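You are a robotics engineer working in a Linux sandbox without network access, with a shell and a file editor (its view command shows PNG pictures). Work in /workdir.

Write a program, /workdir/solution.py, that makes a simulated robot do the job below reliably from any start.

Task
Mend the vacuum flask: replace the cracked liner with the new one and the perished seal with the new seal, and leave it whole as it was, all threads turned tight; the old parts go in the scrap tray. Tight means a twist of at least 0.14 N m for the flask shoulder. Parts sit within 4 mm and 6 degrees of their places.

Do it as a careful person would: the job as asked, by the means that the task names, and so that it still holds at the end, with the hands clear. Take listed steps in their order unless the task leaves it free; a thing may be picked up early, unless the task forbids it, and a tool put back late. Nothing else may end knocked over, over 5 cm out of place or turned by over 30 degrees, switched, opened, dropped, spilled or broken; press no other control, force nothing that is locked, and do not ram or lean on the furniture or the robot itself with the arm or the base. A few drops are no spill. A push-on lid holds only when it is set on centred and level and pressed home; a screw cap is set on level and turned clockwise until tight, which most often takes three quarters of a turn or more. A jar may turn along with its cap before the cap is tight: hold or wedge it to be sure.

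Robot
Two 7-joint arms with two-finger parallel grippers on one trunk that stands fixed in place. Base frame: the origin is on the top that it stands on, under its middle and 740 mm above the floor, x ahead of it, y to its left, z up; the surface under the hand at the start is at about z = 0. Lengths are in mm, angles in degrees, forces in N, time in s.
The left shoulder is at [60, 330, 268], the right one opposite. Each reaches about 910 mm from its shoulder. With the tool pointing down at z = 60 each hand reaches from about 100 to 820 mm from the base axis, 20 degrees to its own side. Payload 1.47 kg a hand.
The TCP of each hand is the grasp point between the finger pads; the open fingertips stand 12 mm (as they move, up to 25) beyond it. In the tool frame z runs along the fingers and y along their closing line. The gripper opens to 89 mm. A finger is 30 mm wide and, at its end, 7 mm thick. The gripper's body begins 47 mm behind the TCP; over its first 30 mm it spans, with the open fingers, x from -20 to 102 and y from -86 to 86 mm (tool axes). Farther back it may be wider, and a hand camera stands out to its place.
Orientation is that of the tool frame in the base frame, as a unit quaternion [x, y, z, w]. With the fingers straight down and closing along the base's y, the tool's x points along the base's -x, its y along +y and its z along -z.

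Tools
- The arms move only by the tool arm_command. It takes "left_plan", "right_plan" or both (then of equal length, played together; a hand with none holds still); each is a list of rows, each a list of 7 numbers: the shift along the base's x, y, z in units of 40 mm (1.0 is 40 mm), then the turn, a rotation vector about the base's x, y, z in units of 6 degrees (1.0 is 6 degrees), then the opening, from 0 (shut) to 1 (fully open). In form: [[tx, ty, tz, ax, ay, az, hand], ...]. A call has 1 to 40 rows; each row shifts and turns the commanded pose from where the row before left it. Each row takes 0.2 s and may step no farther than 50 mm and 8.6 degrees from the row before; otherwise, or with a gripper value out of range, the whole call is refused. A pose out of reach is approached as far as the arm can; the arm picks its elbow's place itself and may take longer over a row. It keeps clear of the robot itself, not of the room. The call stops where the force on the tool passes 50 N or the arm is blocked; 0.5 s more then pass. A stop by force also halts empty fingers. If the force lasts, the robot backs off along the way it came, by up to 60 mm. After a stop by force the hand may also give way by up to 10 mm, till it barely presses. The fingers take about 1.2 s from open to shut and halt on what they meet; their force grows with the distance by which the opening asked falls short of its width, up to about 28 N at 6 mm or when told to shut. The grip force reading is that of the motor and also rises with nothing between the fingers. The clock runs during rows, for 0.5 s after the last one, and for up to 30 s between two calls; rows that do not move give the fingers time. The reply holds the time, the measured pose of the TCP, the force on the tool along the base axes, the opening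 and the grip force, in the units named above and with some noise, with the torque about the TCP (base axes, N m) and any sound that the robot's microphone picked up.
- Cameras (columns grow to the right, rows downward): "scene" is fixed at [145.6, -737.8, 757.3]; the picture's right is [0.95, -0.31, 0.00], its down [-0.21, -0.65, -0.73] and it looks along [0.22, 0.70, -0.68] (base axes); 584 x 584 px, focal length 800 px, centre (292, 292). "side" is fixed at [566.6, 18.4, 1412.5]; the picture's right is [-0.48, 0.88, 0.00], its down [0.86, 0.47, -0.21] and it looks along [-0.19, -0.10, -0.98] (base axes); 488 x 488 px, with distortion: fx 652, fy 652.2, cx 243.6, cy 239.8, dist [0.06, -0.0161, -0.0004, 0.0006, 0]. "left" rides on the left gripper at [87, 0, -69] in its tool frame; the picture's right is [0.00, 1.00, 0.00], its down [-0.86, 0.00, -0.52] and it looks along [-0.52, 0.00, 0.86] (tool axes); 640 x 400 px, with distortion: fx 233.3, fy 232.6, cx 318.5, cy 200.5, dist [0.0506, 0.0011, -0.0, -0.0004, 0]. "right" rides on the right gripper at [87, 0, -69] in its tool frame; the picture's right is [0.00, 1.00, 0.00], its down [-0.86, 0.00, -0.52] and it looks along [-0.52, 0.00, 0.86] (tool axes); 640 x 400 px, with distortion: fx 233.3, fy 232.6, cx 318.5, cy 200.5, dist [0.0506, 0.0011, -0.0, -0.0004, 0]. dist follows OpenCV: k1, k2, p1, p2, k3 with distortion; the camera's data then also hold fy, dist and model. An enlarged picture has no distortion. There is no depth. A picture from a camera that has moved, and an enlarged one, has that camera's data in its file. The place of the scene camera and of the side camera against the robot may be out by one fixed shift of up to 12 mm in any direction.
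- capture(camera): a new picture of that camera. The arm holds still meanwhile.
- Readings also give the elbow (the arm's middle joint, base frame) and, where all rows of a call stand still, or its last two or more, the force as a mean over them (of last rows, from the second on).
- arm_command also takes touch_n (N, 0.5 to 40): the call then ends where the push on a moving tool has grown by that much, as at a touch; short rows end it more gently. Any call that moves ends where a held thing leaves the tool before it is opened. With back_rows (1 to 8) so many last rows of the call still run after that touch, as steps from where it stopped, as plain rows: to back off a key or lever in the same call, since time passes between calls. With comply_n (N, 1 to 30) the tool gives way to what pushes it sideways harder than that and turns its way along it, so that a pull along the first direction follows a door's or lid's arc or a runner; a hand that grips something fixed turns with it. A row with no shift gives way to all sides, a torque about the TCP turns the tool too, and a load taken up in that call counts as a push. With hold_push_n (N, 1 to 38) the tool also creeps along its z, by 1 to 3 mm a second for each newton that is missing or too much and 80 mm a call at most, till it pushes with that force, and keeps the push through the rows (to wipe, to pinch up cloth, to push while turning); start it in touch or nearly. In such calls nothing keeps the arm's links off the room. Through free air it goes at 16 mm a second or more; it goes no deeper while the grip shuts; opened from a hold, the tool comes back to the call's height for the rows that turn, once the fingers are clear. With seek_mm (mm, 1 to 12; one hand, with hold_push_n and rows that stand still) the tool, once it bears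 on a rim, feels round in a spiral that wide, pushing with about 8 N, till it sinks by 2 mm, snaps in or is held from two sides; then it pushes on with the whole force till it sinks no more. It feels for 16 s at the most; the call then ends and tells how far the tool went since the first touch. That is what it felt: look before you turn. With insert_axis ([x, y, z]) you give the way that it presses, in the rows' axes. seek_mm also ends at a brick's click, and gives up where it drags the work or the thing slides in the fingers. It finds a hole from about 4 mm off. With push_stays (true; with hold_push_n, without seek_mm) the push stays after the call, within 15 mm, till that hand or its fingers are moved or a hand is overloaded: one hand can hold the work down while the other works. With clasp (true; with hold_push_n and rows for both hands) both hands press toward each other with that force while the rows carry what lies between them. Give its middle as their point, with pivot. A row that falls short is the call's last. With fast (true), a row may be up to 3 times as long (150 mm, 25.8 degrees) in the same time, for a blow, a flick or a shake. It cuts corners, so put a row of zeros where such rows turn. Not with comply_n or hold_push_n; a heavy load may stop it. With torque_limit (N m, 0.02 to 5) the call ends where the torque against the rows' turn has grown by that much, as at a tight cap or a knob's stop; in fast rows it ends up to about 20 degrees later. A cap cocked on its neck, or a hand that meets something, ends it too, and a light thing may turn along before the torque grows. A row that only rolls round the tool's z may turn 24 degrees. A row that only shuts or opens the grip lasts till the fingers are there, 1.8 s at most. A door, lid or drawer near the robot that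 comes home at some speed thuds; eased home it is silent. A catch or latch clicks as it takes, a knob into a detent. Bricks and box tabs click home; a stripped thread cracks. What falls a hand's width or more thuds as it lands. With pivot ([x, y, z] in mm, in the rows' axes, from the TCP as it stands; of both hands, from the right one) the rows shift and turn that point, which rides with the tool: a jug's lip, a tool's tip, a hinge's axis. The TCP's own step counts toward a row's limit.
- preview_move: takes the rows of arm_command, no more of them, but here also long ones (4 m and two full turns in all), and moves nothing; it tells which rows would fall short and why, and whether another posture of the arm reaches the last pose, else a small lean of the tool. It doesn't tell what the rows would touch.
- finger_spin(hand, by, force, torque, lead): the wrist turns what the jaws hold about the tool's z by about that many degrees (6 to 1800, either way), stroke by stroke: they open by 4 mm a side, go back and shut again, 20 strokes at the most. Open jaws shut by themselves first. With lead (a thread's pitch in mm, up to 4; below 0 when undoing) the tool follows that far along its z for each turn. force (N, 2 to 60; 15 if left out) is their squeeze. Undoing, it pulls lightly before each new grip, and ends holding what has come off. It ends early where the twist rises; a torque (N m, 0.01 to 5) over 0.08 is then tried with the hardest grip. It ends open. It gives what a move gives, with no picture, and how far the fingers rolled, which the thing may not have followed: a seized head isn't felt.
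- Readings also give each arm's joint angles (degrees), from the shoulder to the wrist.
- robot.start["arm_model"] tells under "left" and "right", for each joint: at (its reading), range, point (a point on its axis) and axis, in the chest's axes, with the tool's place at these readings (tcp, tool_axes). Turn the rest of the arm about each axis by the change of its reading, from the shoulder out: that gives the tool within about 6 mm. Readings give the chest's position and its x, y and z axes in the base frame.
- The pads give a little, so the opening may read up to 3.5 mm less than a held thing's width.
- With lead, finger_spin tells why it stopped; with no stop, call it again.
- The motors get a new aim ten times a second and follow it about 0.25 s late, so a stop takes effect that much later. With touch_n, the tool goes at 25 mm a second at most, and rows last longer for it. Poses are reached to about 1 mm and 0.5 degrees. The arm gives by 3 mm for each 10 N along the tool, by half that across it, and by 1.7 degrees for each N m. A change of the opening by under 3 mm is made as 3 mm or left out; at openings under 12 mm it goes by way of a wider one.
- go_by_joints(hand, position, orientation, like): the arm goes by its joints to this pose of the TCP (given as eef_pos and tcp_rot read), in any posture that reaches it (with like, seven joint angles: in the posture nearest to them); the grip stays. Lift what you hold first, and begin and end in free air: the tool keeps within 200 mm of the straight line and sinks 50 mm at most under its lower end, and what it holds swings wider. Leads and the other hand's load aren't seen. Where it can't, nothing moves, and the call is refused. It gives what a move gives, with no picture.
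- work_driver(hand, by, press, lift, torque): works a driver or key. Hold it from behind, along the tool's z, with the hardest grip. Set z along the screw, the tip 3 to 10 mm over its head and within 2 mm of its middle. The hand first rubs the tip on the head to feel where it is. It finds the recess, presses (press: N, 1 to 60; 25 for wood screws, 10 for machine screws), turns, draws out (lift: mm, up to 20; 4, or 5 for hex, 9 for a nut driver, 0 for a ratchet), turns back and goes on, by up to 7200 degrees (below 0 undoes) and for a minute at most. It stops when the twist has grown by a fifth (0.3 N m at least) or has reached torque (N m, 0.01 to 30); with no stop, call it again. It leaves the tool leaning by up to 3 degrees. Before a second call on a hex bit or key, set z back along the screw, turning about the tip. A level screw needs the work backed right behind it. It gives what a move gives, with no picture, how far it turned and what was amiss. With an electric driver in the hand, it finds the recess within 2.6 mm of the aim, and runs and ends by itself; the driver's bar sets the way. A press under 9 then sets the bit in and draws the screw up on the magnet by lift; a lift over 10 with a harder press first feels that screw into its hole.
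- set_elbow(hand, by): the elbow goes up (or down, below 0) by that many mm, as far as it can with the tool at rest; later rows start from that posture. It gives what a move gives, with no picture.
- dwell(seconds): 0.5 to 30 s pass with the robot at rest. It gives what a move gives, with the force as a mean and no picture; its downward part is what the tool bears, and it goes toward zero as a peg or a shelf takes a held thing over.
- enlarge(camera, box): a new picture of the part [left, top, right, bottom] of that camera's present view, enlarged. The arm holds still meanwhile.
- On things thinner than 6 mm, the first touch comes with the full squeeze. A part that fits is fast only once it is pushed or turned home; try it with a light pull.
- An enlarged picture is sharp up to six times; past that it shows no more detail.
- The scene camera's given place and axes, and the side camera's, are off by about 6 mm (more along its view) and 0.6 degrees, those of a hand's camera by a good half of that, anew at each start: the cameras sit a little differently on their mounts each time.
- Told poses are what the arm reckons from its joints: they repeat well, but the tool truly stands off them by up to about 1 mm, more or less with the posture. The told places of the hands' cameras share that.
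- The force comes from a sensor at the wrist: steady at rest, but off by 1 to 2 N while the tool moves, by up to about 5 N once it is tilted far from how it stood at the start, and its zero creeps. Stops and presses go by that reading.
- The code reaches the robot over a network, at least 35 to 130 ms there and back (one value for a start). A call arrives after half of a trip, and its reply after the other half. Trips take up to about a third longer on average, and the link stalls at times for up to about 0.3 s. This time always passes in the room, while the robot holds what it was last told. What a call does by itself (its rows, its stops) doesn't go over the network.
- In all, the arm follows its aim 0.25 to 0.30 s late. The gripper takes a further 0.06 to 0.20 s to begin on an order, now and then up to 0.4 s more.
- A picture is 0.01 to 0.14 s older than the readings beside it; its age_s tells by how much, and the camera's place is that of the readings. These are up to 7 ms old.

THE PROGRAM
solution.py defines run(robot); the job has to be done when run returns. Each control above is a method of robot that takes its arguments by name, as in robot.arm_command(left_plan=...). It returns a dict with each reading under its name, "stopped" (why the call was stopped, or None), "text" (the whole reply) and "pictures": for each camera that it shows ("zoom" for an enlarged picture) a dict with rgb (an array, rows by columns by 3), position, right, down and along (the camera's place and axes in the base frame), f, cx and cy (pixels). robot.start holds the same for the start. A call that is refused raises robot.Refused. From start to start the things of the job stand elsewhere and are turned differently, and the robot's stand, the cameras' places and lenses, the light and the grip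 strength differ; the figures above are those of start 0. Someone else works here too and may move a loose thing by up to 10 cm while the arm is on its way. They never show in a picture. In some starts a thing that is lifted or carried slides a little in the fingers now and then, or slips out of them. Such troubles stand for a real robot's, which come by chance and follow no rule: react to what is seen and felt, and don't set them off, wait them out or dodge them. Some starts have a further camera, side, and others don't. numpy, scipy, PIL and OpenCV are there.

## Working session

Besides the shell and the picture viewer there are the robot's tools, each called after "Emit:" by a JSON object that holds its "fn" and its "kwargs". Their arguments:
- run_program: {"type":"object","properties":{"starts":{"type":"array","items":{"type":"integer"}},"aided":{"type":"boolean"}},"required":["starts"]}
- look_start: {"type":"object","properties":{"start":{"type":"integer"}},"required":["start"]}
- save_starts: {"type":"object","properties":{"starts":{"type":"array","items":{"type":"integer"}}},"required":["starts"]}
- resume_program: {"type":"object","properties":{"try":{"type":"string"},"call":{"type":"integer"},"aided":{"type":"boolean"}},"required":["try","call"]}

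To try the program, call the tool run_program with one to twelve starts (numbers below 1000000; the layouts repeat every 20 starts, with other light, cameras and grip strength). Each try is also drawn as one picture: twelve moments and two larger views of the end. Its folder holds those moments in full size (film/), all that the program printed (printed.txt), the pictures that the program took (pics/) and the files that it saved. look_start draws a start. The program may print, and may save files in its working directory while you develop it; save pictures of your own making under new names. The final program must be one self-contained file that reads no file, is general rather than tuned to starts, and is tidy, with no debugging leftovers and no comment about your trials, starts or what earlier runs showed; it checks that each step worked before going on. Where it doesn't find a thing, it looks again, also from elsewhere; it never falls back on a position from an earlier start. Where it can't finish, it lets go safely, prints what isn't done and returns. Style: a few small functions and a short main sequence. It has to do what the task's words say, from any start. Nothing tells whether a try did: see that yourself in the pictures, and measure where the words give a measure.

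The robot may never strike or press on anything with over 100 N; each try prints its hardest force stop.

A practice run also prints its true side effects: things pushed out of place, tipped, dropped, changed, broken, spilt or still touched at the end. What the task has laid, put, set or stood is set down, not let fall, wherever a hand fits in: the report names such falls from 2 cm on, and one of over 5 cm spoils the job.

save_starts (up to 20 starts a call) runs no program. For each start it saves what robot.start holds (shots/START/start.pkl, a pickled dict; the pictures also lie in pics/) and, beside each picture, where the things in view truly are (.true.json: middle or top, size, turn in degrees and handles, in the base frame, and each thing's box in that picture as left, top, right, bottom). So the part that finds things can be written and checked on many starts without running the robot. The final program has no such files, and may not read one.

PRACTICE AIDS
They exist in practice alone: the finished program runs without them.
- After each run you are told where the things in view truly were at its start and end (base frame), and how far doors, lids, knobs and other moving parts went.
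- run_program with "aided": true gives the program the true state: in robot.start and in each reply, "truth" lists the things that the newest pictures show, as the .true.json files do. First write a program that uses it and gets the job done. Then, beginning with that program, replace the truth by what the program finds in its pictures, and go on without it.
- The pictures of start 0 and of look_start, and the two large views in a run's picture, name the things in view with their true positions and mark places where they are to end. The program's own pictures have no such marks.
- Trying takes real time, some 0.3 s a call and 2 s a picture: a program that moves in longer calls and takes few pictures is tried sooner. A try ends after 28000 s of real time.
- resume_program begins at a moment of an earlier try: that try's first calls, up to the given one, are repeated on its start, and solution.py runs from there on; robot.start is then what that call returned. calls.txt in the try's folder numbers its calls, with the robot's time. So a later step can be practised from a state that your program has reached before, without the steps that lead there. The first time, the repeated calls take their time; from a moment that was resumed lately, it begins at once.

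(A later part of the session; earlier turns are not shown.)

```bash
cd /workdir && cat dev/p3_job.py
```

```text
def at(field, xy):
    """The values of a field over GRID at these points."""
    cell = np.clip(np.rint((xy - GRID[0, 0]) / CELL).astype(int), 0, np.array(field.shape[::-1]) - 1)
    return field[cell[..., 1], cell[..., 0]]


class Bench:
    """What stands where, and how the working arm finds, takes and puts down a part."""

    def __init__(self, robot, parts):
        self.right, self.left = Arm(robot, "right"), Arm(robot, "left")
        self.arm, self.parts, self.held = self.right, parts, None
        self.tray, self.tray_angle = None, 0.0
        self.clutter = np.zeros(GRID.shape[:2], bool)

    def standing(self):
        return [part for part in self.parts if part.xy is not None and part is not self.held]

    def stack(self, part):
        """The part and those that stand on or under it."""
        return [part] if part.xy is None else [other for other in self.standing() if distance(other.xy, part.xy) < 15]

    def move(self, part, xy):
        for other in self.stack(part):
            other.xy = xy

    def outside_tray(self, xy):
        """How far these points lie beyond the tray's rim; below 0 inside it."""
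        return np.max(abs((xy - self.tray) @ frame(self.tray_angle).T) - TRAY, axis=-1)

    # Room for the hand

    def taken(self, z, margin=0.0):
        """The cells of GRID where the robot, a part or the tray stands higher than z."""
        discs = [((0, 0), 45), (self.arm.base, 75), (self.arm.base * [1, -1], 115)]
        discs += [(part.xy, part.radius) for part in self.standing() if part.top > z]
        taken = np.any([distance(GRID, xy) < radius + margin for xy, radius in discs], axis=0)
        return taken | (self.outside_tray(GRID) < margin) if z < 35 else taken

    def room(self, z):
        """For each cell of GRID, the distance to the nearest thing that stands higher than z; below 0 inside it."""
        taken = self.taken(z) | self.clutter & (z < 260)
        return (ndimage.distance_transform_edt(~taken) - ndimage.distance_transform_edt(taken)) * CELL

    def stance(self, xy, z, offset=(0, 0), toward=None, line=None):
        """A place and roll with room for the hand and its point at offset over xy.
        As far as it can, the hand heads toward one angle, or either way along a line."""
        arm, options = self.arm, []
        slant = np.sin(np.radians(arm.lean))
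        rooms = self.room(z + 40), self.room(z + 40 - 100 * slant)
        for heading in range(0, 360, 10):
            tcp = xy - offset @ frame(heading)
            roll, wrist = wrap(heading - arm.bearing(tcp)), tcp + 245 * slant * unit(heading)
            if abs(wrap(heading - arm.bearing(wrist))) <= MAX_ROLL - 10 and arm.reach(wrist, z) > 0:
                corners = tcp + (HAND_OUTLINE + [80 * slant, 0]) @ frame(heading)
                gap = min(at(rooms[0], corners).min(), at(rooms[1], corners[:2]).min())
                turn = abs(roll if toward is None else wrap(heading - toward))
                askew = 0 if line is None else abs(wrap(2 * (heading - line))) / 2
                options.append((np.interp(gap, [-100, 10, 30, 50], [-3300, 0, 80, 100]) - 0.1 * turn - 3 * askew, tcp, roll))
        if not options:
            raise Setback(f"the {arm.side} arm does not reach {np.round(xy)}")
        return max(options, key=lambda option: option[0])[1:]

    def free_rolls(self, xy):
        """The ends of the widest range through which the hand can roll over xy."""
        rolls = np.arange(-MAX_ROLL, MAX_ROLL + 1, 5)
        gaps = at(self.room(CLEAR_Z), xy + 100 * unit(self.arm.bearing(xy) + rolls))
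        runs, _ = ndimage.label(gaps > 40)
        return rolls[runs == np.argmax(np.bincount(runs)[1:]) + 1][[0, -1]]

    def parking_spot(self, near):
        """A bare spot in easy reach, not far from near, with room all round for the hand."""
        outward = GRID - self.arm.base
        far = distance(GRID, self.arm.base) + 1e-6
        wrist = at(self.room(170), GRID - 110 * outward / far[..., None])
        score = np.minimum(self.room(0), 115) + np.minimum(wrist, 60) - 0.1 * distance(GRID, near)
        score -= 0.3 * np.maximum(abs(far - 430), 100)
        score[(abs(far - 420) > 140) | (distance(GRID, self.arm.base * [1, -1]) < 300)] = -np.inf
        return peak(score, GRID)[0]

    # Moving

    def use_arm_for(self, *places):
        """Makes the arm that reaches these places (the first above all) the working one."""
        arm = max((self.right, self.left), key=lambda arm: (
            arm.reach(places[0], 330) > 0, min(25, *(arm.reach(xy, 330) for xy in places))))
        self.travel(self.arm.home, HOME_Z, 0)
        if arm is not self.arm:
            self.arm.park()
            self.arm = arm
        arm.swing_home()

    def clear_height(self, xy):
        """The height at which fingers and load pass over all that stands between here and xy."""
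        if self.held is None:
            return CLEAR_Z
        way = np.linspace(self.arm.aim[:2], xy, 30)
        tops = [part.top for part in self.standing()
                if distance(way, part.xy).min() < part.radius + self.held.radius + 25]
        return max(CLEAR_Z, max(tops, default=0) + self.held.hang + 30)

    def travel(self, xy, z, roll):
        """Straight up, across and straight down."""
        arm, high = self.arm, self.clear_height(xy)
        if arm.aim[2] < high:
            arm.go(z=high, step=25)
        arm.go(xy, max(z, high), roll, step=40)
        arm.square_up()
        if z < high:
            arm.go(z=z, step=30)

    # Finding

    def look_round(self, xy):
        """Two wide pictures of a place, from high up on opposite sides."""
        arm, pictures = self.arm, []
        bearing, out = arm.bearing(xy), np.clip(distance(xy, arm.base), 280, 500)
        for roll in (90, -90) if arm.roll > 0 else (-90, 90):
            tcp, roll = self.stance(arm.base + out * unit(bearing), HOME_Z, (-60, 0), bearing + roll)
            self.travel(tcp, HOME_Z, roll)
            pictures.append(arm.camera.wide())
        return pictures

    def search(self, part, pictures, feet=None):
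        """Finds the part roughly, trying it on the table, in the flask and at the height where it last stood."""
        grid, found = patch([350, -50], 480, 2.0), []
        for foot in feet or {0, part.seat, part.foot}:
            others = [other for other in self.standing() if other not in self.stack(part) and not other.seated]
            likely = np.all([distance(grid, other.xy) > 35 for other in others], axis=0)
            if part.xy is not None:
                likely = likely / (1 + (distance(grid, part.xy) / 200) ** 4)
            scores = [likeness(picture, replace(part, foot=foot), grid) for picture in pictures]
            score = np.sum(np.square(ndimage.maximum_filter(scores, (1, 5, 5))), axis=0)
            found.append((*peak(ndimage.uniform_filter(score, 3) * likely, grid), foot))
        xy, score, foot = max(found, key=lambda place: place[1])
        if score < 0.2:
            raise Setback(f"the {part.name} was not found")
        if foot == part.foot:
            self.move(part, xy)
        part.xy, part.foot = xy, foot

    def sight(self, part, toward):
        """Looks straight down on the place where the part should be."""
        camera = self.arm.camera
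        z = max(self.clear_height(part.xy), part.top + max(170, 7 * max(part.rings)) - camera.above)
        tcp, roll = self.stance(part.xy, z, [camera.ahead, 0] - camera.error[:2], toward)
        self.travel(tcp, z, roll)
        return camera.sight(part)

    def locate(self, part):
        """Measures the part's axis till two looks from different headings agree; searches if it has gone."""
        arm, last = self.arm, None
        for _ in range(7):
            sighting = self.sight(part, arm.heading + 180 if last else arm.bearing(part.xy) + 80 * np.sign(arm.roll + 1))
            if sighting is None:
                self.search(part, self.look_round(part.xy))
            elif last is None:
                self.move(part, arm.camera.place(sighting))
            else:
                arm.camera.learn(last, sighting)
                first, second = arm.camera.place(last), arm.camera.place(sighting)
                settled = distance(first, second) < 1.5 and distance(second, part.xy) < 4
                self.move(part, (first + second) / 2 if settled else second)
                part.cant = (last.cant + sighting.cant) / 2
                if settled:
                    return
            last = sighting
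        raise Setback(f"the {part.name} could not be measured")

    def locate_tray(self, pictures=None):
        self.tray, angle = find_tray(pictures or self.look_round(self.tray), None if pictures else self.tray)
        self.tray_angle += wrap(2 * (angle - self.tray_angle)) / 2

    def confirm(self, part):
        """Looks whether the part stands where it was put."""
        sighting = self.sight(part, self.arm.heading)
        if sighting is None or distance(self.arm.camera.place(sighting), part.xy) > 12:
            raise Setback(f"the {part.name} is not where it was put")

    def shows_elsewhere(self, part):
        """Whether a last wide picture shows the part in another place than where it was measured."""
        grid = patch(part.xy, 130, 1.0)
        score = likeness(self.arm.camera.wide(), part, grid, uncoloured=0.5)
        print('   THERE', part.name, round(score[distance(grid, part.xy) < 25].max() / score.max(), 2), round(score.max(), 2))
        return score.max() > max(0.25, score[distance(grid, part.xy) < 25].max() / 0.8)

    # Handling

    def straddle(self, part, z, shift=0.0, line=None):
        """Brings the open fingers down to z on both sides of the located part, if it is still there."""
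        arm = self.arm
        arm.opening = part.width + 22
        xy, roll = self.stance(part.xy + shift, z, (3 if arm.lean else 0, 0), line=line)
        self.travel(xy, part.top + 30, roll)
        if not part.seated and self.shows_elsewhere(part):
            raise Setback(f"the {part.name} has been moved")
        if arm.lower(z):
            raise Setback(f"the fingers met something at the {part.name}")

    def gauge(self, part, z, line=None):
        """Closes the fingers on the part to learn where its axis lies between them.
        A seal slides to the middle and stays there; a liner tilts to it and is seen to fall back."""
        arm, camera = self.arm, self.arm.camera
        self.straddle(part, z, line=line)
        arm.grip(part.width - 2)
        axis, clamped = arm.pos[:2], None if part.soft else camera.zoom(camera.finger_box)
        arm.grip(part.width + 22)
        if clamped:
            axis = axis - lip_shift(camera.zoom(camera.finger_box), clamped, part)
        across = unit(arm.heading + 90)
        print('   GAUGE', part.name, round(arm.heading), round((axis - part.xy) @ across, 2), np.round(axis - arm.pos[:2], 2).tolist())
        self.move(part, part.xy + across * ((axis - part.xy) @ across))

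    def holds(self, part):
        return abs(self.arm.width - part.squeezed) < 6 and self.arm.squeeze > 8

    def check_hold(self):
        if not self.holds(self.held):
            raise Setback(f"the {self.held.name} is not in the hand")

    def grasp(self, part):
        self.arm.grip(0)
        self.held = part
        self.check_hold()
        self.arm.lift(15, step=5)
        self.check_hold()

    def fetch(self, part):
        """With the hand leaning away, brings a low part out of a tight place."""
        self.travel(self.arm.home, CLEAR_Z, 0)
        self.arm.lean_by(24)
        self.straddle(part, part.hang + 3)
        self.grasp(part)
        self.free_hand()

    def get_at(self, part):
        """Locates a part, and moves it into the open if the upright hand has no room there."""
        self.locate(part)
        if part.top < 80 and (distance(part.xy, self.arm.base) < 230 or at(self.room(part.hang + 40), part.xy) < 55):
            self.fetch(part)
            self.locate(part)

    def take(self, part):
        self.get_at(part)
        self.straddle(part, part.foot + part.hang)
        self.grasp(part)

    def set_down(self, xy, foot, rim, roll=None):
        """Lowers the held part at xy, slowly from the height rim on, till it rests with its underside at foot."""
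        arm, part = self.arm, self.held
        z = foot + part.hang
        self.travel(xy, rim + part.hang + 25, self.stance(xy, z)[1] if roll is None else roll)
        self.check_hold()
        touched = arm.lower(z + 8, 2.5)
        if touched and arm.pos[2] > z + 30 and not part.soft:
            arm.feel_in()
            touched = arm.lower(z + 8, 2.5)
        if not (touched or arm.lower(z - 8, 1.5 if part.soft else 2.5, step=2)) or arm.pos[2] > z + 30:
            raise Setback(f"the {part.name} did not go into its place")
        self.check_hold()

    def let_go(self, foot):
        arm, part = self.arm, self.held
        part.xy, part.foot, self.held = arm.aim[:2].copy(), foot, None
        arm.grip(part.width + 16)
        arm.go(z=max(part.top + 45, arm.aim[2]), step=20)

    def set_aside(self):
        self.set_down(self.parking_spot(self.parts[0].xy), 0, 0)
        self.let_go(0)

    def free_hand(self):
        """Puts down what the hand still holds and takes it clear of everything."""
        arm = self.arm
        arm.play([arm.row()])
        if self.held and self.holds(self.held):
            self.set_aside()
        elif self.held and distance(arm.pos[:2], self.held.xy) > 25:
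            self.held.xy, self.held.foot = arm.pos[:2].copy(), 0
        self.held = None
        arm.grip(min(max(arm.opening, arm.width + 16), OPEN))
        arm.go(z=max(arm.aim[2], CLEAR_Z), step=25)
        if arm.lean:
            arm.go(arm.home, roll=0)
            arm.lean_by(0)

    def press(self, part):
        """Presses on the part's top with the fingertips, and checks that it is as low as it should be."""
        arm = self.arm
        arm.go(z=max(arm.aim[2], part.top + 45), step=20)
        arm.opening = 28
        self.travel(part.xy, part.top + 45, self.stance(part.xy, part.top + TIP)[1])
        arm.lower(part.top + TIP - 5, touch=6, step=2)
        over = arm.pos[2] - TIP - part.top
        print('   PRESS', part.name, round(over, 1), arm.push)
        arm.go(z=arm.aim[2] + 20)
        if abs(over) > 3.5:
            raise Setback(f"the {part.name} is not home")


class Job(Bench):
    """The steps of the mending. Each can begin again from wherever a setback has left its part."""

    def __init__(self, robot):
        self.body = Part("flask body", 135, 95, (42, 45), ("green", 42, 45), seat=0)
        self.cover = Part("flask cover", 72, 30, (30,), ("green", 0, 26), seat=171, width=59, squeezed=58, hang=47)
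        self.shoulder = Part("flask shoulder", 113, 47, (19,), ("blue", 19, 23), seat=123, width=51, squeezed=51, hang=75)
        self.old_liner = Part("cracked liner", 185, 39, (14, 17.5), ("grey", 0, 12), seat=10, width=36, squeezed=36, hang=179)
        self.old_seal = Part("perished seal", 12, 22, (14, 22), ("brown", 15, 21), seat=186, width=44, squeezed=21, hang=25,
                             soft=True)
        self.new_liner = replace(self.old_liner, name="new liner", foot=4)
        self.new_seal = replace(self.old_seal, name="new seal", tint=("red", 15, 21))
        self.carton = Part("liner carton", 50, 60, (), (), seat=None)
        self.flask = [self.body, self.old_liner, self.old_seal, self.shoulder, self.cover]
        super().__init__(robot, self.flask + [self.new_liner, self.new_seal, self.carton])

    def find_the_parts(self):
        self.left.park()
        self.right.swing_home()
        jitter = np.random.default_rng().uniform(-40, 40, 2) if self.tray is not None else 0
        self.tray = np.array([330.0, 70.0])
        for part in self.parts:
            part.xy = None
        pictures = self.look_round(np.add([350, -230], jitter)) + self.look_round(self.tray + jitter)
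        self.locate_tray(pictures)
        for part, foot in ((self.cover, self.cover.seat), (self.new_liner, 4), (self.new_seal, 0)):
            self.search(part, pictures, [foot])
        for part in self.flask:
            part.xy, part.foot = self.cover.xy, part.seat
        self.carton.xy = self.new_liner.xy
        self.clutter = ndimage.binary_opening(~bare_table(pictures) & ~self.taken(0, 20), np.ones((9, 9)))

    def take_the_cover_off(self):
        self.use_arm_for(self.cover.xy)
        self.take(self.cover)
        self.set_aside()
        self.confirm(self.cover)

    def regrip(self, z, roll):
        self.arm.grip(self.shoulder.width + 12)
        self.arm.go(z=z)
        self.arm.go(roll=roll)
        self.arm.grip(0)

    def unscrew_the_shoulder(self):
        """Pressing down keeps the body from turning along; the weight on a short lift tells when it is off."""
        shoulder, turned = self.shoulder, 0.0
        if not shoulder.seated:
            return
        self.use_arm_for(shoulder.xy)
        arm, z = self.arm, shoulder.foot + shoulder.hang
        self.locate(shoulder)
        self.straddle(shoulder, z)
        empty, (first, last) = arm.push, self.free_rolls(shoulder.xy)
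        while turned < 1500:
            self.regrip(z + min(turned * PITCH / 360, 7), first)
            if not self.holds(shoulder):
                raise Setback("the flask shoulder is not in the hand")
            if turned == 0:
                arm.turn_pressing(16, 28, step=4)
            stopped = arm.turn_pressing(last - arm.roll, 16, step=16 if turned < 400 else 7, torque_limit=0.08)
            turned += arm.roll - first
            arm.ease()
            if stopped or turned > 700:
                arm.lift(8, step=4)
                print('   UNSCREW', turned, stopped, arm.push - empty)
                if arm.push > empty - 2.4:
                    self.grasp(shoulder)
                    self.set_aside()
                    return self.confirm(shoulder)
                arm.lower(arm.aim[2] - 12, touch=4.5, step=3)
        raise Setback("the flask shoulder does not come off")

    def slide_up(self, seal, pinch):
        """A light pinch slides a seal up onto the liner's lip; squeezed any lower, it clamps the liner.
        Returns whether the seal has come off, without the liner."""
        arm, empty = self.arm, self.arm.push
        for opening in (pinch, pinch, pinch, pinch if seal.steep else 38, 0):
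            arm.grip(opening)
            arm.lift(8.4, step=3)
            print('   PULL', opening, arm.pos[2], arm.width, arm.squeeze, round(arm.push - empty, 1))
            if arm.push < empty - 1.3:
                arm.lower(LIP - 10)
                return False
        return self.holds(seal)

    def pull_off(self, seal):
        """Takes a seal off the liner; a cocked one by the two sides that are level with each other."""
        for pinch in (42.0, 41.6, 42.3, 41.2):
            self.locate(seal)
            if not seal.seated:
                return self.take(seal)
            self.straddle(seal, LIP - 6, line=angle_of(seal.cant) if seal.cocked else None)
            if self.slide_up(seal, pinch):
                return self.grasp(seal)
            self.arm.grip(64)
        raise Setback(f"the {seal.name} does not come off")

    def scrap(self, part, along):
        self.use_arm_for(part.xy, self.tray + along * unit(self.tray_angle))
        self.locate_tray()
        if part.soft and part.seated:
            self.pull_off(part)
        else:
            self.take(part)
        self.set_down(self.tray + along * unit(self.tray_angle), 4, 35)
        self.let_go(4)
        self.confirm(part)
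        self.locate_tray()
        if self.outside_tray(part.xy) > 0:
            raise Setback(f"the {part.name} is not in the tray")

    def scrap_the_seal(self):
        self.scrap(self.old_seal, 45)

    def scrap_the_liner(self):
        self.scrap(self.old_liner, -45)

    def fit_the_liner(self):
        liner = self.new_liner
        self.use_arm_for(liner.xy, self.body.xy)
        self.take(liner)
        self.locate(self.body)
        self.set_down(self.body.xy, liner.seat, self.body.top)
        self.let_go(liner.seat)
        self.confirm(liner)

    def take_squarely(self, seal):
        """Centres a seal between the fingers and takes it crosswise; returns how far ahead of the TCP it sits."""
        arm = self.arm
        self.get_at(seal)
        self.gauge(seal, seal.foot + seal.hang)
        self.straddle(seal, seal.foot + seal.hang, line=arm.heading + 90)
        arm.grip(0)
        ahead = (seal.xy - arm.pos[:2]) @ unit(arm.heading)
        self.grasp(seal)
        return ahead

    def lay_on(self, seal, liner):
        """Lets the squeezed seal spring round on the liner's lip, with the fingers down beside it as walls."""
        arm = self.arm
        self.locate(liner)
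        for across in (90, 0):
            self.gauge(liner, LIP + 6, arm.bearing(liner.xy) + across)
        roll, forward = arm.roll, unit(arm.heading)
        xy = liner.xy - self.take_squarely(seal) * forward
        self.set_down(xy, LIP, LIP, roll)
        arm.go(z=arm.aim[2] + 1)
        arm.centre(xy)
        print('   LAY', np.round(frame(arm.heading) @ (arm.pos[:2] - xy), 2).tolist(), np.round(xy - liner.xy, 2).tolist(), arm.pos[2])
        arm.grip(seal.width - 4)
        for _ in range(2):
            arm.lower(LIP + 4, touch=5, step=3)
        arm.grip(seal.width + 1)
        self.let_go(seal.seat)

    def level(self, seal):
        """Pushes a cocked seal from its low side till it drops over the liner's neck; returns whether it has."""
        for _ in range(4):
            self.locate(seal)
            print('   CANT', np.hypot(*seal.cant).round(2), angle_of(seal.cant).round())
            if not seal.seated or seal.steep or not seal.cocked:
                break
            low = angle_of(seal.cant)
            self.straddle(seal, LIP + 5, shift=-5 * unit(low), line=low + 90)
            self.arm.grip(seal.width)
            self.arm.grip(64)
        return seal.seated and not seal.cocked

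    def fit_the_seal(self):
        seal = self.new_seal
        self.use_arm_for(seal.xy, self.body.xy)
        if seal.seated and not self.level(seal):
            self.pull_off(seal)
            self.set_aside()
        if not seal.seated:
            self.lay_on(seal, self.new_liner)
            if not self.level(seal):
                raise Setback("the new seal does not sit level")
        self.press(seal)

    def tighten(self):
        """Turns on in small steps, pressing hard so that the body stays; returns whether the twist is reached."""
        arm = self.arm
        for step in range(20):
            arm.turn_pressing(-2, 28, step=1.5)
            arm.play([arm.row()] * 3)
            print('   TIGHT', arm.roll, arm.twist, arm.push)
            if arm.twist > TIGHT or step > 5 and arm.twist < 0.08:
                break
        return arm.twist > 0.17

    def screw_down(self, first, last):
        """Screws the held shoulder down, stroke by stroke, till it is tight."""
        arm, turned = self.arm, 0.0
        while turned < 1400:
            begin = arm.roll
            stopped = arm.turn_pressing(last - begin, 16, step=12, torque_limit=0.08)
            turned += begin - arm.roll
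            print('   SCREW', turned, arm.pos, arm.twist, stopped)
            if arm.roll - last < 50:
                arm.ease()
                self.regrip(arm.aim[2], first)
            if stopped and self.tighten():
                return
        raise Setback("the flask shoulder does not get tight")

    def screw_the_shoulder_on(self):
        shoulder, seal = self.shoulder, self.new_seal
        self.unscrew_the_shoulder()
        if seal.cocked or not seal.seated:
            self.fit_the_seal()
        self.use_arm_for(shoulder.xy, self.body.xy)
        self.take(shoulder)
        self.locate(seal)
        if seal.cocked or not seal.seated:
            raise Setback("the new seal has left its seat")
        last, first = self.free_rolls(self.body.xy)
        self.set_down(self.body.xy, shoulder.seat + 6, seal.top, first)
        shoulder.xy, shoulder.foot, self.held = self.body.xy, shoulder.seat, None
        self.screw_down(first, last)
        self.arm.ease()
        self.arm.grip(shoulder.width + 16)
        self.press(shoulder)

    def put_the_cover_on(self):
        cover = self.cover
        self.use_arm_for(cover.xy, self.shoulder.xy)
        self.take(cover)
        self.locate(self.shoulder)
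        self.set_down(self.shoulder.xy, cover.seat, self.shoulder.top)
        self.let_go(cover.seat)
        self.press(cover)
        self.confirm(cover)


def attempt(job, step, troubles):
    """Tries a step, each time from a free hand, till it works; returns the last setback if it never does."""
    setback = None
    for _ in range(TRIES):
        try:
            if setback:
                job.free_hand()
            return step()
        except troubles as trouble:
            setback = trouble
            print('!! setback', step.__name__, trouble)
    return setback


def run(robot):
    job, troubles = Job(robot), (Setback, robot.Refused)
    steps = [job.find_the_parts, job.take_the_cover_off, job.unscrew_the_shoulder, job.scrap_the_seal,
             job.scrap_the_liner, job.fit_the_liner, job.fit_the_seal, job.screw_the_shoulder_on, job.put_the_cover_on]
    for number, step in enumerate(steps):
        print('STEP', step.__name__)
        setback = attempt(job, step, troubles)
        if setback:
            left = ", ".join(step.__name__.replace("_", " ") for step in steps[number:])
            print(f"Not done: {left}. Reason: {setback}.")
            break
    attempt(job, job.free_hand, troubles)
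```

```bash
cd /workdir && cat dev/p2_see.py && cat dev/dbg.py dev/b.sh dev/x.sh dev/elib.py dev/sub.py dev/l.sh dev/k.sh
```

```text
def patch(xy, half, cell):
    """A square grid of points round xy."""
    steps = np.arange(-round(half / cell), round(half / cell) + 1) * cell
    return np.stack(np.meshgrid(steps, steps), axis=-1) + xy


def rectify(picture, xy, z):
    """The picture's colours at the points xy of the level plane z, and which of them it shows."""
    ray = np.dstack([xy, np.full(xy.shape[:2], z)]) - picture["position"]
    depth = np.maximum(ray @ picture["along"], 1.0)
    u, v = ray @ picture["right"] / depth, ray @ picture["down"] / depth
    k1, k2 = picture.get("dist", (0.0, 0.0))[:2]
    square = np.minimum(u * u + v * v, 9.0)
    gain = 1 + k1 * square + k2 * square**2
    cols = (picture["cx"] + picture["f"] * u * gain).astype(np.float32)
    rows = (picture["cy"] + picture.get("fy", picture["f"]) * v * gain).astype(np.float32)
    rgb = picture["rgb"].astype(np.float32)
    shown = (cols > 1) & (cols < rgb.shape[1] - 2) & (rows > 1) & (rows < rgb.shape[0] - 2)
    return cv2.remap(rgb, cols, rows, cv2.INTER_LINEAR, borderMode=cv2.BORDER_REPLICATE), shown


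def hues(rgb):
    """How much redder and how much bluer than green a colour is."""
    r, g, b = np.moveaxis(rgb, -1, 0)
    return (r - g) / (r + g + 20), (b - g) / (b + g + 20)


def tinted(rgb, colour):
    """Where a colour-balanced picture has this colour."""
    redder, bluer = hues(rgb)
    return {"green": (redder < -0.04) & (bluer < 0.03), "red": redder > 0.27, "blue": bluer > 0.08,
            "brown": (abs(redder - 0.18) < 0.09) & (bluer > -0.15) & (rgb[..., 1] < 85),
            "wood": (abs(redder - 0.12) < 0.055) & (abs(bluer + 0.15) < 0.075),
            "grey": (abs(redder) < 0.07) & (abs(bluer) < 0.11) | (rgb.max(axis=-1) < 35)}[colour]


def edges(rgb, shown):
    """Edge directions as complex numbers of twice the angle, of size 1 where an edge is clear."""
    smooth = cv2.GaussianBlur(np.log(rgb + 20), (0, 0), 0.8)
    slope = np.gradient(smooth, axis=1) + 1j * np.gradient(smooth, axis=0)
    return shown * (slope**2).sum(axis=-1) / ((abs(slope)**2).sum(axis=-1) + 0.004)


def likeness(picture, part, grid, uncoloured=0.0):
    """From 0 to 1: how much the picture looks as if the part stood at each point of the grid.
    Uncoloured is what its round edges count for where its colour doesn't show."""
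    cell = grid[0, 1, 0] - grid[0, 0, 0]
    rgb, shown = rectify(picture, grid, part.top)
    offset = patch(0, max(*part.rings, part.tint[2]) + 2 * cell, cell) @ [1, 1j]
    rings = sum(np.exp(-((abs(offset) - radius) / cell) ** 2) for radius in part.rings)
    roundness = fftconvolve(edges(rgb, shown), rings * np.exp(-2j * np.angle(offset)) / rings.sum(), "same")
    colour, inner, outer = part.tint
    band = (abs(offset) >= inner) & (abs(offset) <= outer)
    share = fftconvolve(tinted(rgb, colour) * shown, band / band.sum(), "same")
    return np.maximum(roundness.real, 0) * np.clip(2 * share, uncoloured, 1)


def peak(score, grid):
    best = np.unravel_index(np.argmax(score), score.shape)
    return grid[best], score[best]


def axis_of(picture, part, guess):
    """The point near the guess round which the rings of the part's top come out sharpest."""
    radii = np.arange(min(part.rings) - 2.5, max(part.rings) + 2.5, 0.15)
    spokes = radii[:, None] * unit(np.arange(0, 360, 4.0))[:, None]
    spokes = spokes[rectify(picture, guess + 1.08 * spokes, part.top)[1].all(axis=1)]

    def blur(shift):
        r, g, b = np.log(rectify(picture, guess + shift + spokes, part.top)[0] + 20).mean(axis=0).T
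        slopes = ndimage.gaussian_filter1d([3 * (r - g), 3 * (b - g), g], 1.5, order=1, mode="nearest")
        return -np.sum(slopes**2)
    return guess + brute(blur, [(-2, 2)] * 2, Ns=9) if len(spokes) > 30 else guess


def outline(picture, seal, guess):
    """The middle of a seal's outline, and how far its hole is off that: toward the low side, if it is cocked."""
    grid = patch(guess, 30, 0.25)
    redder, out = hues(cv2.GaussianBlur(rectify(picture, grid, seal.top)[0], (0, 0), 1.5))[0], distance(grid, guess)
    level = 0.75 * np.percentile(redder[abs(out - 18) < 2], 60)
    ring = ndimage.binary_opening((redder > level) & (out < 28), np.ones((7, 7)))
    whole = ndimage.binary_fill_holes(ring)
    if not (whole & ~ring).any():
        return guess, np.zeros(2)
    middle = grid[whole].mean(axis=0)
    return middle, grid[whole & ~ring].mean(axis=0) - middle


def lip_shift(first, second, liner):
    """How far the liner's lip has moved from one close picture to the other."""
    grid = patch(liner.xy, 30, 0.5)
    middle = peak(likeness(first, liner, grid, uncoloured=1.0), grid)[0]
    spokes = middle + np.linspace(12, 16.5, 30)[:, None] * unit(np.arange(0, 360, 3.0))[:, None]

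    def lip(picture, shift):
        grey = np.log(rectify(picture, spokes + shift, liner.top)[0].sum(axis=-1) + 60)
        return ndimage.gaussian_filter1d(grey, 1.5, order=1, mode="nearest").ravel()
    before = lip(first, 0)
    return brute(lambda shift: -np.corrcoef(before, lip(second, shift))[0, 1], [(-3, 3)] * 2, Ns=13)


def find_tray(pictures, near=None):
    """Middle and direction of the dark grey rectangle that stands out most from the table."""
    votes, views = np.zeros((2, *GRID.shape[:2]))
    for picture in pictures:
        rgb, shown = rectify(picture, GRID, 20.0)
        votes += shown & tinted(rgb, "grey") & (abs(rgb[..., 1] - 75) < 45)
        views += shown
    found, possible = [], distance(GRID, [350, 0]) < 450 if near is None else distance(GRID, near) < 150
    for angle in range(0, 180, 5):
        outside = np.max(abs(patch(0, 170, CELL) @ frame(angle).T) - TRAY, axis=-1)
        inside, round_it = outside < 0, (outside >= 0) & (outside < 25)
        shape = inside / inside.sum() - round_it / round_it.sum()
        found.append((*peak(fftconvolve(votes / np.maximum(views, 1), shape, "same") * possible, GRID), angle))
    xy, score, angle = max(found, key=lambda tray: tray[1])
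    if score < 0.45:
        raise Setback("the scrap tray was not found")
    return xy, angle


def bare_table(pictures):
    """The cells of GRID in which any of the pictures shows the table's wood."""
    plans = [rectify(picture, GRID, 0.0) for picture in pictures]
    woods = [ndimage.binary_opening(shown & tinted(rgb, "wood"), np.ones((3, 3))) for rgb, shown in plans]
    return np.any(woods, axis=0)


class Camera:
    """A hand's camera. It takes its colour balance from the table's wood, and it learns how far it is
    off its told place from seeing one point at two headings."""

    def __init__(self, robot, side, pos, rot):
        self.robot, self.side = robot, side
        told = robot.start["pictures"][side]
        table, shown = rectify(told, patch([350, 0], 300, 10.0), 0.0)
        self.balance = WOOD / np.median(table[shown], axis=0)
        self.ahead, _, self.above = rot.inv().apply(told["position"] - pos) * [1, -1, -1]
        self.plumb_box = self.box(told, rot.apply([0, 0, 1]), 96, 60)
        self.finger_box = self.box(told, pos + rot.apply([0, 0, 6]) - told["position"], 56, 45)
        self.error = np.zeros(4)    # ahead and left at 200 mm under the camera, and their growth per 100 mm
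        self.terms, self.gaps = np.diag([0.03, 0.03, 0.4, 0.4]), np.zeros(4)

    @staticmethod
    def box(picture, ray, wide, high):
        """The part of the picture round a ray in its middle plane."""
        row = picture["cy"] + picture["f"] * (ray @ picture["down"]) / (ray @ picture["along"])
        return [int(picture["cx"] - wide), max(int(row - high), 0), int(picture["cx"] + wide), int(row + high)]

    @staticmethod
    def sway(picture, z):
        """The matrix that turns the camera's error into the shift of what it sees at height z."""
        turn = frame(angle_of(-picture["along"])).T
        return np.hstack([turn, turn * (picture["position"][2] - z - 200) / 100])

    def balanced(self, picture):
        return {**picture, "rgb": picture["rgb"] * self.balance}

    def wide(self):
        picture = self.balanced(self.robot.capture(camera=self.side)["pictures"][self.side])
        shift = self.sway(picture, picture["position"][2] - 200) @ self.error
        return {**picture, "position": picture["position"] - np.r_[shift, 0]}

    def zoom(self, box):
        return self.balanced(self.robot.enlarge(camera=self.side, box=box)["pictures"]["zoom"])

    def sight(self, part):
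        """The part as seen straight under the camera; None if it isn't there."""
        picture = self.zoom(self.plumb_box)
        grid = patch(part.xy, max(part.rings) + 25, 0.6)
        xy, score = peak(likeness(picture, part, grid), grid)
        if score < 0.2:
            return None
        middle, cant = outline(picture, part, xy) if part.soft and part.seated else (xy, np.zeros(2))
        xy = middle if np.hypot(*cant) > STEEP else axis_of(picture, part, xy)
        return Sighting(xy, self.sway(picture, part.top), cant)

    def place(self, sighting):
        return sighting.xy - sighting.sway @ self.error

    def learn(self, first, second):
        """Takes in two sightings of one thing, unless it has moved between them."""
        untaught = len(self.gaps) == 4
        if distance(self.place(first), self.place(second)) < (25 if untaught else 4):
            self.terms = np.vstack([self.terms, first.sway - second.sway])
            self.gaps = np.r_[self.gaps, first.xy - second.xy]
            self.error = np.linalg.lstsq(self.terms, self.gaps, rcond=None)[0]


import pickle as _pk, time as _time
_run = run
_out = open('log.txt', 'w'); _print = print
def print(*a):
    if a and str(a[0]).startswith(('Not done', '!! Trace', '>>', '!! setback')): _print(*a)
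    _print(*a, file=_out, flush=True)
import sys as _sys
def _where():
    f = _sys._getframe(2); names = []; part = ''
    while f:
        if f.f_code.co_name in ('locate', 'confirm', 'straddle', 'look_round', 'find_the_parts', 'scrap', 'fetch'): names.append(f.f_code.co_name)
        if not part and 'part' in f.f_locals and hasattr(f.f_locals['part'], 'name'): part = f.f_locals['part'].name
        f = f.f_back
    return (names[0] if names else '') + ':' + part
_peak = peak; _last = [None]; _spy = [None]
def peak(score, grid):
    r = _peak(score, grid); _last[0] = r
    who = _sys._getframe(1).f_code.co_name
    if who in ('sight', 'straddle', 'search', 'parking_spot'): print('   PEAK', who, r[0], round(float(r[1]), 2))
    return r
def _true(part):
    t = _spy[0].T.get(part.name)
    if t is None: return None
    return np.array(t['centre'][:2]) - (25.3 * unit(t['yaw']) if part.name == 'flask body' else 0)
if 'Bench' in globals():
    _locate = Bench.locate; _ft = find_tray
    def locate_(self, part):
        _locate(self, part); t = _true(part)
        print('   LOCATED', part.name, np.round(part.xy, 2).tolist(), 'err', None if t is None else part.xy - t, 'cam', np.round(self.arm.camera.error, 2).tolist())
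    Bench.locate = locate_
    _sight = Camera.sight
    def sight_(self, part):
        r = _sight(self, part)
        if r: print('   SIGHT', part.name, np.round(self.place(r), 2).tolist(), np.round(r.cant, 2).tolist() if part.soft else '')
        return r
    Camera.sight = sight_
    def find_tray(p, near=None):
        r = _ft(p, near); print('   TRAY', r, round(float(_last[0][1]), 2), _spy[0].tray); return r
class _Spy:
    def __init__(s, robot):
        s._r = robot; s.start = dict(robot.start); s.start.setdefault('arm_model', {'left': {'point': [[60., 330., 0]]}, 'right': {'point': [[60., -330., 0]]}}); s.Refused = robot.Refused; s.T = {}; s.tray = None; s.now = set(); s.tag = ''; s.log = []; s.n = 0; s.t0 = _time.time()
        s._truth(robot.start); s.last = robot.start; _spy[0] = s
        s.start['pictures'] = dict(s.start.get('pictures') or {})
        for h in ('left', 'right'):
            if h not in s.start['pictures'] and h + '_tcp_rot' in s.start:
                R = Rotation.from_quat(s.start[h + '_tcp_rot'])
                s.start['pictures'][h] = dict(position=s.start[h + '_eef_pos'] + R.apply([87, 0, -69]), down=R.apply([-.8554, 0, -.5179]), along=R.apply([-.5179, 0, .8554]), f=233.3, cx=318.5, cy=200.5, right=R.apply([0, 1, 0]), rgb=np.ones((400, 640, 3)) * globals().get('WOODS', {}).get(h, WOOD))
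    def _truth(s, r):
        ts = [t for t in r.get('truth') or [] if 'centre' in t]
        for t in r.get('truth') or []:
            if t['name'] == 'scrap tray' and 'top' in t:
                if s.tray != t['top']: print('      T tray', t['top'], t['yaw'])
                s.tray = t['top']
        s.now = {t['name'] for t in ts}
        for t in ts:
            o = s.T.get(t['name'])
            if o is None or max(abs(a - b) for a, b in zip(o['centre'], t['centre'])) > 1.5 or abs(o['tilt'] - t['tilt']) > 1 or abs(wrap(o['yaw'] - t['yaw'])) > 2:
                print('      T', t['name'], t['centre'], 'yaw', t['yaw'], 'tilt', t['tilt'], t['foot_top_z'])
            s.T[t['name']] = t
    def __getattr__(s, name):
        f = getattr(s._r, name)
        def g(**k):
            try:
                r = f(**k)
            except s.Refused as e:
                print('REFUSED', name, e); raise
            s.n += 1
            h = k.get('hand') or k.get('camera') or ('left' if 'left_plan' in k else 'right')
            if h not in ('left', 'right'): h = 'right'
            opts = {a: b for a, b in k.items() if not a.endswith('_plan') and a not in ('hand', 'camera', 'orientation', 'like', 'position')}
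            rows = k.get(h + '_plan')
            if r.get('pictures'):
                p = list(r['pictures'].values())[0]
                s.tag = _where()
                s.log.append(dict(n=s.n, tag=s.tag, kind=name, side=h, pos=s.last[h + '_eef_pos'], rot=s.last[h + '_tcp_rot'], width=s.last[h + '_width'],
                                  pic={a: b for a, b in p.items() if a != 'rgb'}, truth=r.get('truth')))
                print(f"{s.n:4d} {h[0]} {name} {s.tag}")
                s._truth(r)
            elif h + '_eef_pos' in r:
                s.last = r
                x = Rotation.from_quat(r[h + '_tcp_rot']).apply([1, 0, 0])
                print(f"{s.n:4d} {r['clock']:6.1f} {h[0]} {len(rows) if rows else name} {opts or ''} p={r[h + '_eef_pos']} h={np.degrees(np.arctan2(x[1], x[0])):.0f} F={r.get(h + '_mean force', r[h + '_force'])} M={r[h + '_moment']} w={r[h + '_width']} g={r[h + '_grip_force']} j={[round(v) for v in r[h + '_joint angles']]}" + (' STOP ' + r['stopped'][:110] if r['stopped'] else ''))
            extra = [l for l in r['text'].split('\n') if l.strip() and not l.startswith(('left_', 'right_', 'chest', 'clock', 'left joints', 'right joints', 'stopped in', 'head pan'))]
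            if extra and not r.get('pictures'): print('      NOTE', extra)
            return r
        return g
def run(robot):
    np.set_printoptions(precision=1, suppress=True, linewidth=160)
    spy = _Spy(robot)
    try:
        _run(spy)
    except BaseException:
        import traceback; print('!! Trace', traceback.format_exc()[-500:])
    finally:
        _pk.dump(spy.log, open('log.pkl', 'wb'))
        print('FINAL', {n: (t['centre'], t['yaw'], t['tilt']) for n, t in spy.T.items()})
        print('REAL', round(_time.time() - spy.t0))
#!/bin/bash
cd /workdir; cat dev/p0_head.py dev/p2_see.py dev/p1_arm.py dev/p3_job.py dev/dbg.py > solution.py
#!/bin/bash
cd /workdir; cat dev/p0_head.py dev/p2_see.py dev/p1_arm.py dev/p3_job.py dev/elib.py $1 dev/dbg.py > solution.py


def proj(p, X):
    r = np.array(X, float) - p['position']; d = r @ p['along']
    return p['cx'] + p['f'] * (r @ p['right']) / d, p['cy'] + p['f'] * (r @ p['down']) / d
_scene = [None]
def side_peek(robot, at, half=45):
    if _scene[0] is None: _scene[0] = robot.capture(camera='scene')['pictures']['scene']
    u, v = proj(_scene[0], at)
    robot.enlarge(camera='scene', box=[int(u - half), int(v - half * .8), int(u + half), int(v + half * .8)])
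def zoom_under(robot, arm, depth, half=56):
    """enlarged picture of the tool axis at this depth under the TCP"""
    d = np.array([-87, 0, 69 + depth]); v = 200.5 + 232.6 * (d @ [-.8554, 0, -.5179]) / (d @ [-.5179, 0, .8554])
    return arm.camera.balanced(robot.enlarge(camera=arm.side, box=[319 - half, int(v - half * .8), 319 + half, int(v + half * .8)])['pictures']['zoom'])
def tr(robot, arm, name):
    robot.enlarge(camera=arm.side, box=[246, 215, 390, 340]); t = robot.T.get(name)
    return f"{t['centre']} t{t['tilt']}"
def st(arm): return f"z{arm.pos[2]:.0f} w{arm.width} g{arm.squeeze} F{arm.push:.1f}"
def job_from_truth(robot, side):
    job = Job(robot); job.arm = getattr(job, side); arm = job.arm; arm.opening = arm.width
    for c in ('scene', side): robot.capture(camera=c)
    for p in job.parts:
        t = robot.T.get(p.name)
        if t: p.xy = _true(p); p.foot = t['foot_top_z'][0]
    if 'cork stopper' in robot.T: job.shoulder.foot = robot.T['cork stopper']['foot_top_z'][1] - 113
    if robot.tray: job.tray = np.array(robot.tray[:2], float)
    return job
def sub(path, pairs):
    s=open(path).read()
    for a,b in pairs:
        assert s.count(a)==1,(path,a,s.count(a))
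        s=s.replace(a,b)
    open(path,'w').write(s)
def between(path,a,b,new):
    s=open(path).read(); i=s.index(a); j=s.index(b,i) if b else len(s)
    open(path,'w').write(s[:i]+new+s[j:])
#!/bin/bash
# l.sh RUN PATTERN before after : compact log lines round the first match
grep -m1 -B$3 -A$4 "$2" runs/$1/log.txt | grep -v "PEAK\|SIGHT\|NOTE" | sed -E "s/ M=\[[^]]*\]//; s/\{'touch_n': ([0-9.]*)\}/t\1/; s/stopped in row [0-9]+ \([a-z]+ hand\): //; s/; the commanded.*//; s/F=\[[^,]*, [^,]*, ([^]]*)\]/F\1/; s/^ +//; s/, /,/g; s/^([0-9]+) +[0-9.]+ /\1 /" | cut -c1-${W:-135}
#!/bin/bash
# key lines of a run
grep -h "STEP\|LOCATED\|PEAK\|TRAY\|PRESS\|SCREW\|TIGHT\|PULL\|!!\|Not done\|SIGHT\|REFUSED" runs/$1/log.txt | grep -v "${2:-zzzz}" | cut -c1-${W:-150}
```

```bash
cd /workdir; cat dev/e12.py; cat dev/t24.py; ls runs | tail -20
```

```text
OFF = [np.zeros(2)]; VAR = ['A']; LOG = ['']
def release(job, seal, xy):
    arm = job.arm; v = VAR[0]
    out = f"res {np.round(frame(arm.heading) @ (arm.pos[:2] - xy), 1)} {st(arm)}"
    if v == 'A':
        pass
    elif v == 'B':
        arm.grip(45); out += ' | ' + tr(job.arm.robot, arm, seal.name)
        arm.lower(LIP + 4, touch=3, step=3); out += ' | ' + st(arm)
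    elif v == 'C':
        arm.grip(40); out += ' | ' + tr(job.arm.robot, arm, seal.name)
        for _ in range(2): arm.lower(LIP + 4, touch=5, step=3); out += ' | ' + st(arm)
        arm.grip(45)
    arm.grip(60)
    LOG[0] = out + ' => ' + tr(job.arm.robot, arm, seal.name)
def run(robot):
    job, troubles = Job(robot), (Setback, robot.Refused)
    for step in [job.find_the_parts, job.take_the_cover_off, job.unscrew_the_shoulder, job.scrap_the_seal, job.scrap_the_liner, job.fit_the_liner]:
        print('STEP', step.__name__)
        if attempt(job, step, troubles): return print('Not done', step.__name__)
    seal = job.new_seal; rng = np.random.default_rng()
    plan = [(v, 0) for v in list(rng.permutation(list('ABC'))) + list(rng.permutation(list('ABC')))] + [(v, 2.2) for v in 'AB']
    def place():
        job.use_arm_for(seal.xy, job.body.xy); job.lay_on(seal, job.new_liner)
    def clear():
        if seal.seated: job.pull_off(seal); job.set_aside()
    for v, r in plan:
        VAR[0] = v; OFF[0] = r * unit(90 * rng.integers(4)); print('STEP trial', v)
        if attempt(job, place, troubles): return print('Not done place')
        print('##', v, np.round(OFF[0], 1), LOG[0])
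        res = []
        attempt(job, lambda: res.append(job.level(seal)), troubles); print('## level', res, tr(robot, job.arm, seal.name))
        if attempt(job, clear, troubles): return print('Not done clear')
    VAR[0] = 'A'; OFF[0] = np.zeros(2)
    for step in [job.fit_the_seal, job.screw_the_shoulder_on, job.put_the_cover_on]:
        print('STEP', step.__name__)
        if attempt(job, step, troubles): return print('Not done', step.__name__)
    job.free_hand()
import pickle,glob,re,numpy as np
from scipy.spatial.transform import Rotation as R
M=pickle.load(open(sorted(glob.glob('shots/*/start.pkl'))[0],'rb'))['arm_model']['left']
def fk(j):
    P=[np.array(p) for p in M['point']]; A=[np.array(a) for a in M['axis']]
    for i in range(7):
        r=R.from_rotvec(A[i]*np.radians(j[i]-M['at'][i]))
        for k in range(i+1,7): P[k]=P[i]+r.apply(P[k]-P[i]); A[k]=r.apply(A[k])
    return P,A
rows=[]
for d in sorted(glob.glob('runs/05[238]_*')+glob.glob('runs/048_*')):
    t=open(d+'/log.txt').read(); ty=float(re.search(r'T tray \[[^,]*, ([^,]*)',t)[1]); seen=0
    for m in re.finditer(r'\n *(\d+) +\S+ l .* j=(\[.*?\])(.*)',t):
        j=eval(m[2]); P,A=fk(j); b='blocked' in m[3]
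        rows.append((d[5:],m[1],b,ty,P[3][1],A[3][1],j,P[3][0],P[3][2]+268))
        if b and seen<2: seen+=1; print(d[5:],m[1],'tray',ty,'Ey-ty',round(P[3][1]-ty),'E',(P[3]+[0,0,268]).round(),'ay',A[3].round(2),j)
ok=[r for r in rows if not r[2]]
for ty in (150,200,250,300,350):
    s=sorted([r for r in ok if abs(r[3]-ty)<3],key=lambda r:-r[4]); print(ty,[(round(r[4]-ty),round(r[5],2)) for r in s[:400:40]])
053_start4
053_start8
054_start12
055_start2
056_start2
057_start2
058_start20
058_start22
058_start23
058_start24
058_start25
058_start27
058_start29
058_start32
058_start33
058_start34
058_start38
058_start39
059_start27
060_start27
```

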